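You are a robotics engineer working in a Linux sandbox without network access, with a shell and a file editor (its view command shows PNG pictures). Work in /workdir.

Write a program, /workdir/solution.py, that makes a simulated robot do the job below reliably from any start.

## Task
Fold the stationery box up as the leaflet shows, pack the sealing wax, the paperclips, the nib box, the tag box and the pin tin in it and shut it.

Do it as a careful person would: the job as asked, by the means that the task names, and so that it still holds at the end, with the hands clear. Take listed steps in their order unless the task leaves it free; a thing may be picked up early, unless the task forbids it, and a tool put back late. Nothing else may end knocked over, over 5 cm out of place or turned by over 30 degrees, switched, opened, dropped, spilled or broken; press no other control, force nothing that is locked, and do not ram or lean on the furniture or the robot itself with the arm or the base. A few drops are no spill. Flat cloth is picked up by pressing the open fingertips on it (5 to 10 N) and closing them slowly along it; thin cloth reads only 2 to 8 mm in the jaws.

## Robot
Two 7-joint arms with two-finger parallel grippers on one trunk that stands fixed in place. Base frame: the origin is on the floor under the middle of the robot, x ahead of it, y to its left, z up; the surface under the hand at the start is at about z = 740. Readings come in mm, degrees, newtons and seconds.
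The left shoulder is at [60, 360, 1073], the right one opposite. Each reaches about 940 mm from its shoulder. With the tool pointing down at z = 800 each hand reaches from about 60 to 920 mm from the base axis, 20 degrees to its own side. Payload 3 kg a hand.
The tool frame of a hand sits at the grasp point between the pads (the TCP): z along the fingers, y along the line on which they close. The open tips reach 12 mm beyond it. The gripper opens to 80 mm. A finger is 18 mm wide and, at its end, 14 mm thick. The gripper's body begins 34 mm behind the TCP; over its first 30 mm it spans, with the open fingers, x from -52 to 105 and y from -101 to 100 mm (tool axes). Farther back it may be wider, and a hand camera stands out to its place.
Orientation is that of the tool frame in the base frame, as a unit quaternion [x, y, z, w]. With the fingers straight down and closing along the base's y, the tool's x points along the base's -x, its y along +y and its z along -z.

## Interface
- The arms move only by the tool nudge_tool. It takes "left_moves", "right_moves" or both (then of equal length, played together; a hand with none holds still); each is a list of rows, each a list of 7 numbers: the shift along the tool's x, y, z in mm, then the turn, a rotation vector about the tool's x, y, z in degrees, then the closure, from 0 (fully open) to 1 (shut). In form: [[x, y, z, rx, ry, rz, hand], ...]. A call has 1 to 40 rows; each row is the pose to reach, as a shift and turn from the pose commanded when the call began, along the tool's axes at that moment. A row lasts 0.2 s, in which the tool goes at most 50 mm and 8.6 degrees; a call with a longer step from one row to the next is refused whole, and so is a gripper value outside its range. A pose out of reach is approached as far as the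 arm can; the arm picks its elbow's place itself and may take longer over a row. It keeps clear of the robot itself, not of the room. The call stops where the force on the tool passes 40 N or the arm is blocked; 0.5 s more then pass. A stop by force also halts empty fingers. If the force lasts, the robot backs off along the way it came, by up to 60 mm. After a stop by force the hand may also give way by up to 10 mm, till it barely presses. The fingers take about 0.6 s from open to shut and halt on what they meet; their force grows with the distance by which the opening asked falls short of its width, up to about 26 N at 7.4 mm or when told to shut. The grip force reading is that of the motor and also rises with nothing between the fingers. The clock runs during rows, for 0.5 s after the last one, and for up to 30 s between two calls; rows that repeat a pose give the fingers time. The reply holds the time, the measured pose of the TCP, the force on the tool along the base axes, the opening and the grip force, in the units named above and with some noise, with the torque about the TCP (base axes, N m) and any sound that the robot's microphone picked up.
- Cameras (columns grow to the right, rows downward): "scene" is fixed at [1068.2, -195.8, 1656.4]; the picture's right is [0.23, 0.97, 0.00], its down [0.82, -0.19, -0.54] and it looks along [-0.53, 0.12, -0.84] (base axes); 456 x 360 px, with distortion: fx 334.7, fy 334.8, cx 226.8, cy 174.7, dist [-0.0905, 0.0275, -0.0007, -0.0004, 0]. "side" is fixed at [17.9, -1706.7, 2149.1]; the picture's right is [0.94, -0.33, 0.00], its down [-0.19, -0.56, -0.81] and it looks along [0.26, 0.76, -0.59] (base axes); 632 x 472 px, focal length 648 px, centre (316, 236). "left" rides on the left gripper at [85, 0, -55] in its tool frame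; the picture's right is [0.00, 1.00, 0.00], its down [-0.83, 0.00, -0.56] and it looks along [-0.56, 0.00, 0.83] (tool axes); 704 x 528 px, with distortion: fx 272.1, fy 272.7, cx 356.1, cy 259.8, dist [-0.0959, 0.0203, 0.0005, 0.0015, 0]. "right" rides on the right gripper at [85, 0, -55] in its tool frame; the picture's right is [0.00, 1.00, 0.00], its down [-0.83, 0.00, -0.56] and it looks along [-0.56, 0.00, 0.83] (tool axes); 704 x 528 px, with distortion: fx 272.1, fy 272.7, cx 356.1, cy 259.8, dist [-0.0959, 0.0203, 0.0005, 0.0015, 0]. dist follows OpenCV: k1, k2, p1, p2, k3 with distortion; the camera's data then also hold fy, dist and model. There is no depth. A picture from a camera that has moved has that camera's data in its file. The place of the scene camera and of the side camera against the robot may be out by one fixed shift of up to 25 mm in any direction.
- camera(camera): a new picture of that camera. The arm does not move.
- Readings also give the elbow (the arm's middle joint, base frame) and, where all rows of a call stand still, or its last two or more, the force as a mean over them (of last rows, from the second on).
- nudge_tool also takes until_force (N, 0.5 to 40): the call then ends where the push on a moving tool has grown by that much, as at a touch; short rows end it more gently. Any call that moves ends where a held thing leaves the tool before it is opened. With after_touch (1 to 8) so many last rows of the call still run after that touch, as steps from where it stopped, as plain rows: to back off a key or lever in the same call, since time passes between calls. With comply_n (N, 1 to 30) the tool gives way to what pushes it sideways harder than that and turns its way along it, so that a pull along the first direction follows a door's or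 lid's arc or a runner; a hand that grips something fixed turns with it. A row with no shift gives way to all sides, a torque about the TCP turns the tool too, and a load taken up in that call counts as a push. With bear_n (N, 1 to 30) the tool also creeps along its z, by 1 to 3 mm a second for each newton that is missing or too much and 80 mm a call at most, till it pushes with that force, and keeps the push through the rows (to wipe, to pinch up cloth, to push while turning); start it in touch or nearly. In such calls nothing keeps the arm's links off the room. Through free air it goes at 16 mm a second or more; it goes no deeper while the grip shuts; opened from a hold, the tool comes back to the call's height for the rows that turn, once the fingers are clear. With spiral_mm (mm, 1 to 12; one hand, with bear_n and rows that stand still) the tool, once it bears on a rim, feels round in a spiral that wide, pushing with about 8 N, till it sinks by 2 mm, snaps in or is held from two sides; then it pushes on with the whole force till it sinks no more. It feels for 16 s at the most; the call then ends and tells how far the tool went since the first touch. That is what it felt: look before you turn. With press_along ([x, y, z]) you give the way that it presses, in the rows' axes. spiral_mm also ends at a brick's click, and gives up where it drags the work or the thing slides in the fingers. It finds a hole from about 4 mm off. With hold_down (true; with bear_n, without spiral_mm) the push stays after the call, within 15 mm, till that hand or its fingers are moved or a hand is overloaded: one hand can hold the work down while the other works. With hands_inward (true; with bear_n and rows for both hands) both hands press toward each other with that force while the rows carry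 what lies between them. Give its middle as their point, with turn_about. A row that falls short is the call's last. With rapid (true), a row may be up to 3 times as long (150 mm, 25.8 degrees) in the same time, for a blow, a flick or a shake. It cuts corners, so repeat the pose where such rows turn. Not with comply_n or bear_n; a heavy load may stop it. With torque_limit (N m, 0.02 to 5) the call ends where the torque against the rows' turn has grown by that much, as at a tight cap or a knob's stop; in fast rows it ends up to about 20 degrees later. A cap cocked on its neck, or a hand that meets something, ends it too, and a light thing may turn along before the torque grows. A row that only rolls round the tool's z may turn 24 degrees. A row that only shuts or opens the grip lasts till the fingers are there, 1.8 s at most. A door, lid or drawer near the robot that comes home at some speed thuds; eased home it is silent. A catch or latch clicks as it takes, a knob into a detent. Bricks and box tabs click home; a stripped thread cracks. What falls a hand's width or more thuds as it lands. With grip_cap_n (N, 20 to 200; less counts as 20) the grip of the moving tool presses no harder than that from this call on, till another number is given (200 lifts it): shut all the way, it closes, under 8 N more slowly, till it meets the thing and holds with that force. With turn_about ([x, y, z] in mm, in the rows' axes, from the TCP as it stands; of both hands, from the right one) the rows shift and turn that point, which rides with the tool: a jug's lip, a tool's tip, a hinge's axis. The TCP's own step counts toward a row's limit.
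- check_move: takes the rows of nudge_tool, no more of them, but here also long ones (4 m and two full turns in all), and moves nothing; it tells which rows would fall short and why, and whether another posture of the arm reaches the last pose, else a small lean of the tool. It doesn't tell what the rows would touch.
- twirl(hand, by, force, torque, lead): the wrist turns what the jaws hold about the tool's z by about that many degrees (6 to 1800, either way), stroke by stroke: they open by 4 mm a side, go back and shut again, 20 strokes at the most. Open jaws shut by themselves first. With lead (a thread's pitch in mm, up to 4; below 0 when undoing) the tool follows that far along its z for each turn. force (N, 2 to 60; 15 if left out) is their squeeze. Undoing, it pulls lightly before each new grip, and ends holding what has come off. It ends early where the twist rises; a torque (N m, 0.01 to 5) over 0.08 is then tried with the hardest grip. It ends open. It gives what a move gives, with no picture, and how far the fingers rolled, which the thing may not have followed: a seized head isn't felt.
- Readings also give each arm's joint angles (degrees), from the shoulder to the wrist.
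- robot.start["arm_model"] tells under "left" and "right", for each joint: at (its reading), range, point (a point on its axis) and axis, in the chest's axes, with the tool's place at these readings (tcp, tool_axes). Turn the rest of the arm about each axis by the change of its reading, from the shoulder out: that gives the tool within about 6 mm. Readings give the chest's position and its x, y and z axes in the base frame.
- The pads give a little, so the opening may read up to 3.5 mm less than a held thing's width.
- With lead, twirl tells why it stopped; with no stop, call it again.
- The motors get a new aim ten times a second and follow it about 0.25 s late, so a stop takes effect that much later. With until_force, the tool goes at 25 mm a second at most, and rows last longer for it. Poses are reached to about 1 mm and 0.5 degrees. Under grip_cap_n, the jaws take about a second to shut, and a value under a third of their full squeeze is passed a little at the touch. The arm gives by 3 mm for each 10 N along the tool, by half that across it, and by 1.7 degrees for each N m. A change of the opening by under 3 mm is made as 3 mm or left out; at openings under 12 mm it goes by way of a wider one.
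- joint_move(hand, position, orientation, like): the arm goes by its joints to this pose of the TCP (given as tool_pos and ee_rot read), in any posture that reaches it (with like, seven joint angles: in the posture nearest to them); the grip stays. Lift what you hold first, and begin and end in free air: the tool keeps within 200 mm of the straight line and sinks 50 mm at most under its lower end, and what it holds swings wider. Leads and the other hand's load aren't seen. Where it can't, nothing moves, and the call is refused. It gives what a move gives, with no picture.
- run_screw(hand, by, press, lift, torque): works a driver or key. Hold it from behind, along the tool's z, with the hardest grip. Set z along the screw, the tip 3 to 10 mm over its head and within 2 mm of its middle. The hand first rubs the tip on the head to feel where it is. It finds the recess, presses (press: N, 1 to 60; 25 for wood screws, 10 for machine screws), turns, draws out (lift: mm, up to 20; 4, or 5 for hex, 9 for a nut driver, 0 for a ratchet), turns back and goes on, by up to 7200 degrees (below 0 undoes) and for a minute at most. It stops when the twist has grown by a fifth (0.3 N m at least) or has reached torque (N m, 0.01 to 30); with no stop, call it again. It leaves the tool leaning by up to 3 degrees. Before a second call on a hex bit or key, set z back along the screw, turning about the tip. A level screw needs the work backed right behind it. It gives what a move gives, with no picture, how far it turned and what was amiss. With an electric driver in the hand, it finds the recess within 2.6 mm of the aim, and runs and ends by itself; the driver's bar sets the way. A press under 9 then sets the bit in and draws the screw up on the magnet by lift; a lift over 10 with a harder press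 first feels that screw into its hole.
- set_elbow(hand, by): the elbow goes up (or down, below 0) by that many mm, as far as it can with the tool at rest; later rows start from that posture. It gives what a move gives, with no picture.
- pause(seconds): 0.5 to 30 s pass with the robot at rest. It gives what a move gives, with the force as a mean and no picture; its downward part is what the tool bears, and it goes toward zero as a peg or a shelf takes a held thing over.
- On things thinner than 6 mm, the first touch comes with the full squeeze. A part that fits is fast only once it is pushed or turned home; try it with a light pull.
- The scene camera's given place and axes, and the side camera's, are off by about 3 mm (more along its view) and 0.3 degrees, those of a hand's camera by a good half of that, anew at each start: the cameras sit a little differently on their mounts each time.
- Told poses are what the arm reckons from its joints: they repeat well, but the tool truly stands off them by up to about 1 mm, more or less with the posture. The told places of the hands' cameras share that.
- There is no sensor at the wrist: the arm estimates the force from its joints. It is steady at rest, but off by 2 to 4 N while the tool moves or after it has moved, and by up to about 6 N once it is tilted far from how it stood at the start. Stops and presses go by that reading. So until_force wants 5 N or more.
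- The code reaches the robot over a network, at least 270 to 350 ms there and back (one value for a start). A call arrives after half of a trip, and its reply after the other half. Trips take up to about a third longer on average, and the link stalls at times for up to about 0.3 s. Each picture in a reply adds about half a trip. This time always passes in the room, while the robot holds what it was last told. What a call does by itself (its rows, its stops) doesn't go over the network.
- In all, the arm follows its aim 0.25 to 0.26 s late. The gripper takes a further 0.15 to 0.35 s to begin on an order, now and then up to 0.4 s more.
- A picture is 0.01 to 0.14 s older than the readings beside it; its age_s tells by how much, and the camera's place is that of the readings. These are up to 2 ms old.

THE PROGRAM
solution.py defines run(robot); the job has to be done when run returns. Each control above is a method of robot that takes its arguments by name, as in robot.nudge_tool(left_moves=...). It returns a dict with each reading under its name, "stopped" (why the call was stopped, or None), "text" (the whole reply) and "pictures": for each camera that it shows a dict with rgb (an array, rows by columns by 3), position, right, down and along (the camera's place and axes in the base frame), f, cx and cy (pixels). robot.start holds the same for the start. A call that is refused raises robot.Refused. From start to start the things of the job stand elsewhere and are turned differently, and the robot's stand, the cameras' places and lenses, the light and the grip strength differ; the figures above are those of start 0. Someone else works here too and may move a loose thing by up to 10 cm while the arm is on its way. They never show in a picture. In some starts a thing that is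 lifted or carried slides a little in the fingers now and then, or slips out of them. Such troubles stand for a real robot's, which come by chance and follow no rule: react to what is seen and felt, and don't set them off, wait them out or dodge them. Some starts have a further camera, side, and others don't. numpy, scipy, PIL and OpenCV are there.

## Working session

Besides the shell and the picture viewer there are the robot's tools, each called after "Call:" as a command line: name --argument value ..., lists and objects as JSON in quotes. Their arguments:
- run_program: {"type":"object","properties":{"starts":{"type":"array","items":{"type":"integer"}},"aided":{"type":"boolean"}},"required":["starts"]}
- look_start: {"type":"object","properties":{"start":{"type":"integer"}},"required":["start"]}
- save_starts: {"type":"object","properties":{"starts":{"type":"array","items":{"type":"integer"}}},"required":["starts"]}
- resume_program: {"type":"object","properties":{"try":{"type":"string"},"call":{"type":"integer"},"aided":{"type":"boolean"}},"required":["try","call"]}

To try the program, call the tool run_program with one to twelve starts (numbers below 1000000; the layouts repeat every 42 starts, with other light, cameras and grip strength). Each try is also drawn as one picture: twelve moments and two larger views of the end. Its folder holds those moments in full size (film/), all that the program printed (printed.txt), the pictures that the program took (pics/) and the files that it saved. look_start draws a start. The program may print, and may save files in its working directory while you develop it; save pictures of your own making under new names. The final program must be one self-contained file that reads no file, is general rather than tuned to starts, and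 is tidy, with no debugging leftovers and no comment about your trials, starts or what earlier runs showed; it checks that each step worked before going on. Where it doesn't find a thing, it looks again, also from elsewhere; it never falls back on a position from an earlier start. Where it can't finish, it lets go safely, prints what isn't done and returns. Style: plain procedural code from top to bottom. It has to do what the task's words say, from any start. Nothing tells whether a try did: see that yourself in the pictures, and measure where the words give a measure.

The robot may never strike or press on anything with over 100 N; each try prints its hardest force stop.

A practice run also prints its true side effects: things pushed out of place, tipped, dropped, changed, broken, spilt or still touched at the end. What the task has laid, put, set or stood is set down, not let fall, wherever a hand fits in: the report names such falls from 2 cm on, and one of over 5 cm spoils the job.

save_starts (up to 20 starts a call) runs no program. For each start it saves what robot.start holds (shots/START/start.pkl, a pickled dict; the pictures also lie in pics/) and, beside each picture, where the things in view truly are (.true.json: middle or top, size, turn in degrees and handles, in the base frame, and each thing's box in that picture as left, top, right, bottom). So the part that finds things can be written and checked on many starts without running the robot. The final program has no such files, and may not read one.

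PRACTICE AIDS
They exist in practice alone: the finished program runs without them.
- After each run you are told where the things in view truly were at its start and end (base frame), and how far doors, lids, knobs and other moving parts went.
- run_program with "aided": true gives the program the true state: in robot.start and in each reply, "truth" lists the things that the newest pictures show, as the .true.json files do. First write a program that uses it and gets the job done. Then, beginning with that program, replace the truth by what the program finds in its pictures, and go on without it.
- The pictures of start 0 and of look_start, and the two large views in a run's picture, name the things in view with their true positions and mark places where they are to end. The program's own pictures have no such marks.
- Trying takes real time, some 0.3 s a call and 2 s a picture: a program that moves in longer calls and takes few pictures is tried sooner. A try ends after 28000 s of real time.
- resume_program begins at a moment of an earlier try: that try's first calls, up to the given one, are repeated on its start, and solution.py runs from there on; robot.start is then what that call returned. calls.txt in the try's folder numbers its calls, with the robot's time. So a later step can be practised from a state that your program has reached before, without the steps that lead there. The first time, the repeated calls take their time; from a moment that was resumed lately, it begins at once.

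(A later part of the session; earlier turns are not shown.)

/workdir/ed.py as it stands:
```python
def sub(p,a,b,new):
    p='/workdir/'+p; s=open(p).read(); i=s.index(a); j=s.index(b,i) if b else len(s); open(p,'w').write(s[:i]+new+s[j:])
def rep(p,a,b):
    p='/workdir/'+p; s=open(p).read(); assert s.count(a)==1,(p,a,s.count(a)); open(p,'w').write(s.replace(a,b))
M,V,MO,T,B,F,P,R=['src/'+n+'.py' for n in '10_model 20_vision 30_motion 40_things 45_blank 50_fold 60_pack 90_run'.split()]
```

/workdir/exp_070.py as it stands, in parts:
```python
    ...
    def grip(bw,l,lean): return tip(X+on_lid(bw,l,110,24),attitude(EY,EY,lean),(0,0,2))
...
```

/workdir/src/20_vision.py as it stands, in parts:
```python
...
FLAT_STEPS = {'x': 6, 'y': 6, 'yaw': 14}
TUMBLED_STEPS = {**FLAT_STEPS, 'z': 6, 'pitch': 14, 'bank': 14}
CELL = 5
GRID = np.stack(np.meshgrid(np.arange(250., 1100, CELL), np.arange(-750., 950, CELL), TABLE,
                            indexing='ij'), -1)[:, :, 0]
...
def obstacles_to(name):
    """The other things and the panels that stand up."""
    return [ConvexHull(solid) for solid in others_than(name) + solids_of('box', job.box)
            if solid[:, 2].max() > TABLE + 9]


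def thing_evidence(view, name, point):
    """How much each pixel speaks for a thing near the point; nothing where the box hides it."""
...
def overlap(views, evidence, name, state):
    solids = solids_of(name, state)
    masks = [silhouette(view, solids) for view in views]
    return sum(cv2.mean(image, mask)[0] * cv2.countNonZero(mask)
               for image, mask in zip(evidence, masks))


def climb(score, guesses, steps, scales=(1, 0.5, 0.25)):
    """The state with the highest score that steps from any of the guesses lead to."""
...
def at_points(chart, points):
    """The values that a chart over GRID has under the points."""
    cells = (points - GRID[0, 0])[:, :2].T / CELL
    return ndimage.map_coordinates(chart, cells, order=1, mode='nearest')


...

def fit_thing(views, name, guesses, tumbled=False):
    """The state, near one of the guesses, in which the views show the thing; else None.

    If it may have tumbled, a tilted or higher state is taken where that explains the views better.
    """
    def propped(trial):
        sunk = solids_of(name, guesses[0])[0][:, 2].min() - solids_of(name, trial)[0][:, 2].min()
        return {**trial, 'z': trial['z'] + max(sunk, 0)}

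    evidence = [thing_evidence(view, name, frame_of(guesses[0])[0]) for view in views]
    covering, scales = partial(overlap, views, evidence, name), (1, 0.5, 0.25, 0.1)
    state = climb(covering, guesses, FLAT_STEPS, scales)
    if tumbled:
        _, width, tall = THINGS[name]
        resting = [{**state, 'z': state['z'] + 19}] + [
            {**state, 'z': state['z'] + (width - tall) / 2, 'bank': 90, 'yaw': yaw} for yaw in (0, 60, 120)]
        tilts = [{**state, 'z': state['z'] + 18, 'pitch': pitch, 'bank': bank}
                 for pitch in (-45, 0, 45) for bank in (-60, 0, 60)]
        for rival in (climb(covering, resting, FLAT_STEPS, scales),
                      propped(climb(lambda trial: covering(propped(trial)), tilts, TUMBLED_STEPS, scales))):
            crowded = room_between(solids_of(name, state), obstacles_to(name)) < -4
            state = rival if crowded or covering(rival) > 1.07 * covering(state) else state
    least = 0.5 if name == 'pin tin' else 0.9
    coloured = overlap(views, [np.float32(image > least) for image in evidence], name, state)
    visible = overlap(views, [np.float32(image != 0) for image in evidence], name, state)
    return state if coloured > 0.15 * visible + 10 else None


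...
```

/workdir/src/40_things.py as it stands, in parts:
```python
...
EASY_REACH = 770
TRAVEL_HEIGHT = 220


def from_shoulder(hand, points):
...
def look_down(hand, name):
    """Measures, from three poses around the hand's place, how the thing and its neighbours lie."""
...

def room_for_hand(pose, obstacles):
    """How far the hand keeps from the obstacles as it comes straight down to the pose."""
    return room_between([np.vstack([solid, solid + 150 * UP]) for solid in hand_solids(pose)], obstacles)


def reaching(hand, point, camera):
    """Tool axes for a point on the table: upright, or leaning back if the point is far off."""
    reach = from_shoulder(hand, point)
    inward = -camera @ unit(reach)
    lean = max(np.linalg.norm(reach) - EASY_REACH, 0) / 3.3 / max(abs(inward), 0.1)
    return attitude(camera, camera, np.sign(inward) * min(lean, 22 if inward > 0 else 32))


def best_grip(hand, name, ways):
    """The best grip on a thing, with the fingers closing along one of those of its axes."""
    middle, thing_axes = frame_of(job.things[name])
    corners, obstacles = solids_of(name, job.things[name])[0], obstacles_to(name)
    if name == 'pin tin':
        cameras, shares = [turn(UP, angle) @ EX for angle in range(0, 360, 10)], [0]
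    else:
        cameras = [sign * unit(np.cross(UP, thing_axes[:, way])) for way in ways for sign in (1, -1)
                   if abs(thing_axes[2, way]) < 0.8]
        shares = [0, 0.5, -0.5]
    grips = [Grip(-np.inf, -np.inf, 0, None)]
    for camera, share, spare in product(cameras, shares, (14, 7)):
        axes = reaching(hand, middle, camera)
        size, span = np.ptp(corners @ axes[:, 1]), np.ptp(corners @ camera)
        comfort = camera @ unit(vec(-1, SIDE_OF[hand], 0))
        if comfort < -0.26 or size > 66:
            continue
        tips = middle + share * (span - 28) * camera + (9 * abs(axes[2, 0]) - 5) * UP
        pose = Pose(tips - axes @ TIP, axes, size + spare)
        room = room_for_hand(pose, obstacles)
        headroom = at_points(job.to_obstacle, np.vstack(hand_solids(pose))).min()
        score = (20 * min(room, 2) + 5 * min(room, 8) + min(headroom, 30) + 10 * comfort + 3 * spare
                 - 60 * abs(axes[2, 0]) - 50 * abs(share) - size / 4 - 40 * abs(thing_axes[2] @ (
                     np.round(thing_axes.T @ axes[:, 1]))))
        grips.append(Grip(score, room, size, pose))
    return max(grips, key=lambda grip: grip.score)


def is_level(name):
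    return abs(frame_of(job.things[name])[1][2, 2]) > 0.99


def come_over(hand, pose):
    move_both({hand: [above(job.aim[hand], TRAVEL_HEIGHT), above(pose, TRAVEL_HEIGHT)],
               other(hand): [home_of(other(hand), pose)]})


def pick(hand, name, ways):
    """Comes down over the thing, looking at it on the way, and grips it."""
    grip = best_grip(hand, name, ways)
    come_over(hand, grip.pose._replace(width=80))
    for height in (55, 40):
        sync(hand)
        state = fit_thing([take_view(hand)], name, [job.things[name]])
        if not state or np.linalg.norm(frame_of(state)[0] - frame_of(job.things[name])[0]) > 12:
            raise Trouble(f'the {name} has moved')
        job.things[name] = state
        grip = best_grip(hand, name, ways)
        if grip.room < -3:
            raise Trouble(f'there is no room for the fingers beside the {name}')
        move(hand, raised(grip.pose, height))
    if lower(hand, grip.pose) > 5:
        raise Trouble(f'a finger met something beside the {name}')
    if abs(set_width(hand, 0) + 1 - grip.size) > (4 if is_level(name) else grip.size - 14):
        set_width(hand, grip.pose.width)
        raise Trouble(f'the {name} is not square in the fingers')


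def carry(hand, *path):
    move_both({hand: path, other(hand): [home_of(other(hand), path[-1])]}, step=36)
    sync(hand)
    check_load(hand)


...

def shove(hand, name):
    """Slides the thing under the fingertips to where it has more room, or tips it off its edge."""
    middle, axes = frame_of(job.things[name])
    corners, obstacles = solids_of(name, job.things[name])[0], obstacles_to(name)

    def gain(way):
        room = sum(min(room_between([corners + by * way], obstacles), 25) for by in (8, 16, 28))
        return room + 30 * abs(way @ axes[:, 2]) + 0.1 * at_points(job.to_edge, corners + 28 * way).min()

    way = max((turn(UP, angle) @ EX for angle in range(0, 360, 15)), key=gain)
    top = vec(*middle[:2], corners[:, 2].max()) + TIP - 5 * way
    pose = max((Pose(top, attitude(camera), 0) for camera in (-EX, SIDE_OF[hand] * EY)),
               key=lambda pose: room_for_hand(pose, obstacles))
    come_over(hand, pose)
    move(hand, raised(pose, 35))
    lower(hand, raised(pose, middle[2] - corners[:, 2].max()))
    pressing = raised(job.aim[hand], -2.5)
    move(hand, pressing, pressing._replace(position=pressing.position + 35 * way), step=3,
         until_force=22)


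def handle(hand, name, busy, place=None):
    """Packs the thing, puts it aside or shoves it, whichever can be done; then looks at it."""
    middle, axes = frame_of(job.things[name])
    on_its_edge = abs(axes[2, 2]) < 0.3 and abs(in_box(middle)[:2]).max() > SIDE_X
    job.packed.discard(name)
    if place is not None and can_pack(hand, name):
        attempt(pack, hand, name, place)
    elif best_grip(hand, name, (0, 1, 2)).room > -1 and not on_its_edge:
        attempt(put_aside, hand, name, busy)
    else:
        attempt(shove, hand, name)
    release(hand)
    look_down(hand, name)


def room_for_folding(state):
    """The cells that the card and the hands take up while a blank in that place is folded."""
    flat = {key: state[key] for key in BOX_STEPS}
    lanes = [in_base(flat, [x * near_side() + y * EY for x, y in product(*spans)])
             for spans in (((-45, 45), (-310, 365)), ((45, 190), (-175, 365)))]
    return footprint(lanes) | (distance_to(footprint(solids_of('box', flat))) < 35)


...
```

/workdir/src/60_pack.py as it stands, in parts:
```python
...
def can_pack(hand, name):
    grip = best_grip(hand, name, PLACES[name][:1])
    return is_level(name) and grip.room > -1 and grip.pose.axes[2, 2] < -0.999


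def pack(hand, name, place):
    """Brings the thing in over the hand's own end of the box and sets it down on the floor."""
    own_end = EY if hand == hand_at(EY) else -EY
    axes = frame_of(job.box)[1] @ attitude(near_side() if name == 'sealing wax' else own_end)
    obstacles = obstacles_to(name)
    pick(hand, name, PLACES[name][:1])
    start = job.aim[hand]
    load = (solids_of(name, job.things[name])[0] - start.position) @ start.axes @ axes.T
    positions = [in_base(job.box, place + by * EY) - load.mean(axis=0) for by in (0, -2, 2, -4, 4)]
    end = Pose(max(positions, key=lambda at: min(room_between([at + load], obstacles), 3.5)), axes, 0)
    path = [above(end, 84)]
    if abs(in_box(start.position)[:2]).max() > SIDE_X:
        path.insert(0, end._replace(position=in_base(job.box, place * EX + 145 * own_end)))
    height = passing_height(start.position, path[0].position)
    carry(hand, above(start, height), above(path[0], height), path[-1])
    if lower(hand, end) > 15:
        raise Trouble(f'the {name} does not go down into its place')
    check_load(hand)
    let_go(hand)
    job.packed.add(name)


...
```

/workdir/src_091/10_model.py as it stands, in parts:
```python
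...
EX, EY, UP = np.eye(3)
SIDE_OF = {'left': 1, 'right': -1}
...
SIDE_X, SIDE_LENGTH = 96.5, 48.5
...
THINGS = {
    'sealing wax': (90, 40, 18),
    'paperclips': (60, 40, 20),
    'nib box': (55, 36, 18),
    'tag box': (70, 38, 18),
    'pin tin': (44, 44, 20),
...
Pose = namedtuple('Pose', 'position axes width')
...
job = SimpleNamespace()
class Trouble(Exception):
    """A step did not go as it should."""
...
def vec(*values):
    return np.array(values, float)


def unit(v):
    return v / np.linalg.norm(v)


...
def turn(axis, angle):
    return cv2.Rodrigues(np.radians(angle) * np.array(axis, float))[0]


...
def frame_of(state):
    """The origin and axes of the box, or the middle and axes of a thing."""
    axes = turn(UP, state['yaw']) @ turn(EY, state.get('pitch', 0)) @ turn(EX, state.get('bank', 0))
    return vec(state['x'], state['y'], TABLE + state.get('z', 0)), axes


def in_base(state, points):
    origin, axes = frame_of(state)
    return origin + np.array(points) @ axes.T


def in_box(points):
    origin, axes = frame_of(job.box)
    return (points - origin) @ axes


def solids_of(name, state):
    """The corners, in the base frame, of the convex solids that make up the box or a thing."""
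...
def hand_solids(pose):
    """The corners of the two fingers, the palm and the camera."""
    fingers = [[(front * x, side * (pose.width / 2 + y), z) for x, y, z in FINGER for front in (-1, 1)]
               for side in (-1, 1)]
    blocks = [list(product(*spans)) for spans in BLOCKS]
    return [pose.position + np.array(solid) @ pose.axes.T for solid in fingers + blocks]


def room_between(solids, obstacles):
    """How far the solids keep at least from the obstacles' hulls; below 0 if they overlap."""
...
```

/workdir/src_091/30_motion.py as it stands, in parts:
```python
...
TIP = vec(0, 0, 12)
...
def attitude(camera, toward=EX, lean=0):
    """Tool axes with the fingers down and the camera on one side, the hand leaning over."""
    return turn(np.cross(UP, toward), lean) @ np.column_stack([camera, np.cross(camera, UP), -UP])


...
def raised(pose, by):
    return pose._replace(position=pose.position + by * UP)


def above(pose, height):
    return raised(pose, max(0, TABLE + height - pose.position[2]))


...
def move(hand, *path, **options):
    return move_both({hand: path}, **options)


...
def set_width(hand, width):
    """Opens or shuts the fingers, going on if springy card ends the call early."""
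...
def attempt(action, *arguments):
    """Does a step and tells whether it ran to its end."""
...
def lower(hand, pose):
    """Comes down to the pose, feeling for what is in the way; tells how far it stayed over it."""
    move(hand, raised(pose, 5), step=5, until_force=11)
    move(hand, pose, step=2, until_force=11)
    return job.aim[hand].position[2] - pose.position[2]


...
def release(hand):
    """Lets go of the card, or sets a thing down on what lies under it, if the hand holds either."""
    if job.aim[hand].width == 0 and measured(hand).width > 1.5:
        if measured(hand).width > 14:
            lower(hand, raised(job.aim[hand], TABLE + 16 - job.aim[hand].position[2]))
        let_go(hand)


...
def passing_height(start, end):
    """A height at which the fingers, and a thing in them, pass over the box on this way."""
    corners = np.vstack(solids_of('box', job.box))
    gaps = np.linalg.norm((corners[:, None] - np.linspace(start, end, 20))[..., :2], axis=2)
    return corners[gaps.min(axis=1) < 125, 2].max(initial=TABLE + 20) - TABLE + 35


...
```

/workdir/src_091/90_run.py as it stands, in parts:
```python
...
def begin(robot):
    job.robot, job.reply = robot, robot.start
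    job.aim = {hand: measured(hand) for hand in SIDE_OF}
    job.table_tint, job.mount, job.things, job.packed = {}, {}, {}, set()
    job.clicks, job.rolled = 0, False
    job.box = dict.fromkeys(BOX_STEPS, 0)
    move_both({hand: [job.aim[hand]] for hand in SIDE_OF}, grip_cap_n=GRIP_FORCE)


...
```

```bash
cd /workdir && cat > e.py <<'E'
from ed import *
sub(V,"def fit_thing","    least = 0.5",'''def fit_thing(views, name, guesses, tumbled=False):
    """The state, near one of the guesses, in which the views show the thing; else None.

    If it may have tumbled, it is also tried on top of another thing, on its edge and aslant.
    """
    def propped(trial):
        sunk = solids_of(name, guesses[0])[0][:, 2].min() - solids_of(name, trial)[0][:, 2].min()
        return {**trial, 'z': trial['z'] + max(sunk, 0)}

    def covering(trial):
        return overlap(views, evidence, name, propped(trial))

    evidence = [thing_evidence(view, name, frame_of(guesses[0])[0]) for view in views]
    state = climb(covering, guesses, FLAT_STEPS, FINE_SCALES)
    if tumbled:
        stacked = {**state, 'z': state['z'] + 19}
        on_edge = [{**state, 'bank': 90, 'yaw': yaw} for yaw in (0, 60, 120)]
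        aslant = [{**stacked, 'pitch': pitch, 'bank': bank}
                  for pitch in (-45, 0, 45) for bank in (-60, 0, 60)]
        for rivals, steps in (([stacked, *on_edge], FLAT_STEPS), (aslant, TUMBLED_STEPS)):
            rival = propped(climb(covering, rivals, steps, FINE_SCALES))
            crowded = room_between(solids_of(name, state), obstacles_to(name)) < -4
            state = rival if crowded or covering(rival) > 1.07 * covering(state) else state
''')
rep(V,"CELL = 5\n","FINE_SCALES = 1, 0.5, 0.25, 0.1\nCELL = 5\n")
sub(T,"def room_for_hand","def reaching",'''def room_for_hand(pose, obstacles, closing=0):
    """How far the hand keeps from the obstacles as it comes straight down to the pose and closes."""
    solids = zip(hand_solids(pose), hand_solids(raised(pose, 150)),
                 hand_solids(pose._replace(width=pose.width - closing)))
    return room_between(map(np.vstack, solids), obstacles)


''')
rep(T,"room = room_for_hand(pose, obstacles)\n","room = room_for_hand(pose, obstacles, spare - 2)\n")
rep(T,"TRAVEL_HEIGHT = 220\n","TRAVEL_HEIGHT = 220\nCARD_GIVES = 4\n")
rep(T,"        if grip.room < -3:\n","        if grip.room < job.least_room - 2:\n")
rep(T,"""        raise Trouble(f'a finger met something beside the {name}')
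    if abs(set_width(hand, 0) + 1 - grip.size) > (4 if is_level(name) else grip.size - 14):
""","""        job.least_room = min(grip.room + 2, 1)
        raise Trouble(f'a finger met something beside the {name}')
    sizes = vec(grip.size) if is_level(name) else vec(grip.size, *THINGS[name])
    if abs(set_width(hand, 0) + 1 - sizes).min() > 4:
""")
sub(T,"def shove","def room_for_folding",'''def shove(hand, name):
    """Slides the thing under the fingertips to where it has more room, or tips it off its edge."""
    middle, axes = frame_of(job.things[name])
    corners, obstacles = solids_of(name, job.things[name])[0], obstacles_to(name)
    top = corners[:, 2].max()
    if stands_on_edge(name):
        ways = [sign * unit(axes[:, 2] * vec(1, 1, 0)) for sign in (1, -1)]
        behind, depth, stroke = 36, 7, 48
    else:
        ways = [turn(UP, angle) @ EX for angle in range(0, 360, 15)]
        behind, depth, stroke = 5, top - middle[2], 25
    way = max(ways, key=lambda way: 0.1 * at_points(job.to_edge, corners + 20 * way).min() + sum(
        min(room_between([corners + by * way], obstacles), 25) for by in (6, 12, 20)))
    pose = max((Pose(vec(*middle[:2], top) + TIP - behind * way, attitude(camera), 0)
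                for camera in (-EX, SIDE_OF[hand] * EY)),
               key=lambda pose: room_for_hand(pose, obstacles))
    job.least_room = -CARD_GIVES
    come_over(hand, pose)
    move(hand, raised(pose, 35))
    lower(hand, raised(pose, -depth))
    pressing = raised(job.aim[hand], -2)
    move(hand, pressing, pressing._replace(position=pressing.position + stroke * way), step=2,
         until_force=16)


def handle(hand, name, busy, place=None):
    """Packs the thing, puts it aside or shoves it, whichever can be done; then looks at it."""
    job.packed.discard(name)
    if place is not None and can_pack(hand, name):
        attempt(pack, hand, name, place)
    elif best_grip(hand, name, (0, 1, 2)).room > job.least_room and not stands_on_edge(name):
        attempt(put_aside, hand, name, busy)
    else:
        attempt(shove, hand, name)
    release(hand)
    look_down(hand, name)


''')
rep(T,"def come_over",'''def stands_on_edge(name):
    """Whether the thing stands on a narrow side outside the box."""
    middle, axes = frame_of(job.things[name])
    return abs(axes[2, 2]) < 0.3 and abs(in_box(middle)[:2]).max() > SIDE_X


def come_over''')
rep(P,"grip.room > -1 and","grip.room > job.least_room and")
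rep(R,"job.clicks, job.rolled = 0, False","job.clicks, job.rolled, job.least_room = 0, False, -CARD_GIVES")
rep(P,"""    path = [above(end, 84)]
    if abs(in_box(start.position)[:2]).max() > SIDE_X:
        path.insert(0, end._replace(position=in_base(job.box, place * EX + 145 * own_end)))
    height = passing_height(start.position, path[0].position)
    carry(hand, above(start, height), above(path[0], height), path[-1])
""","""    if abs(in_box(start.position)[:2]).max() > SIDE_X:
        gate = end._replace(position=in_base(job.box, place * EX + 145 * own_end))
        height = passing_height(start.position, gate.position)
        carry(hand, above(start, height), above(gate, height), above(end, 84))
    else:
        height = 50 if start.axes[:, 0] @ axes[:, 0] > 0.9 else 95
        carry(hand, above(start, height), above(end, height))
""")
E
python3 e.py && ./build.py && cat lay.py | head -30; ls shots | wc -l
```

```text
import json,glob,numpy as np,cv2
def proj(cam,P):
    d=P-np.array(cam['position']); x=d@np.array(cam['right']);y=d@np.array(cam['down']);z=d@np.array(cam['along'])
    x=x/z;y=y/z
    k1,k2,p1,p2,k3=cam.get('dist',[0]*5); r2=x*x+y*y; f=1+k1*r2+k2*r2**2
    return (x*f+2*p1*x*y+p2*(r2+2*x*x))*cam['f']+cam['cx'],(y*f+p1*(r2+2*y*y)+2*p2*x*y)*cam.get('fy',cam['f'])+cam['cy']
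tiles=[]
for s in range(42):
    cam=json.load(open(f'shots/{s}/pics/000_scene.json'));im=cv2.imread(f'shots/{s}/pics/000_scene.png')
    k=5
    Y,X=np.meshgrid(np.arange(750,-600,-k),np.arange(1150,250,-k))
    P=np.dstack([X,Y,np.full(X.shape,740.)])
    mx,my=proj(cam,P);o=cv2.remap(im,mx.astype('f4'),my.astype('f4'),cv2.INTER_LINEAR)
    cv2.drawMarker(o,(750//k,(1150-550)//k),(0,0,255),cv2.MARKER_CROSS,10)
    cv2.putText(o,str(s),(3,14),0,.5,(0,255,255))
    tiles.append(o)
for n,(a,b) in enumerate([(0,24),(24,42)]):
    t=tiles[a:b]; t+= [t[0]*0]*(-len(t)%6)
    cv2.imwrite(f'pics/lay{n}.png',np.vstack([np.hstack(t[i:i+6]) for i in range(0,len(t),6)]))
46
```

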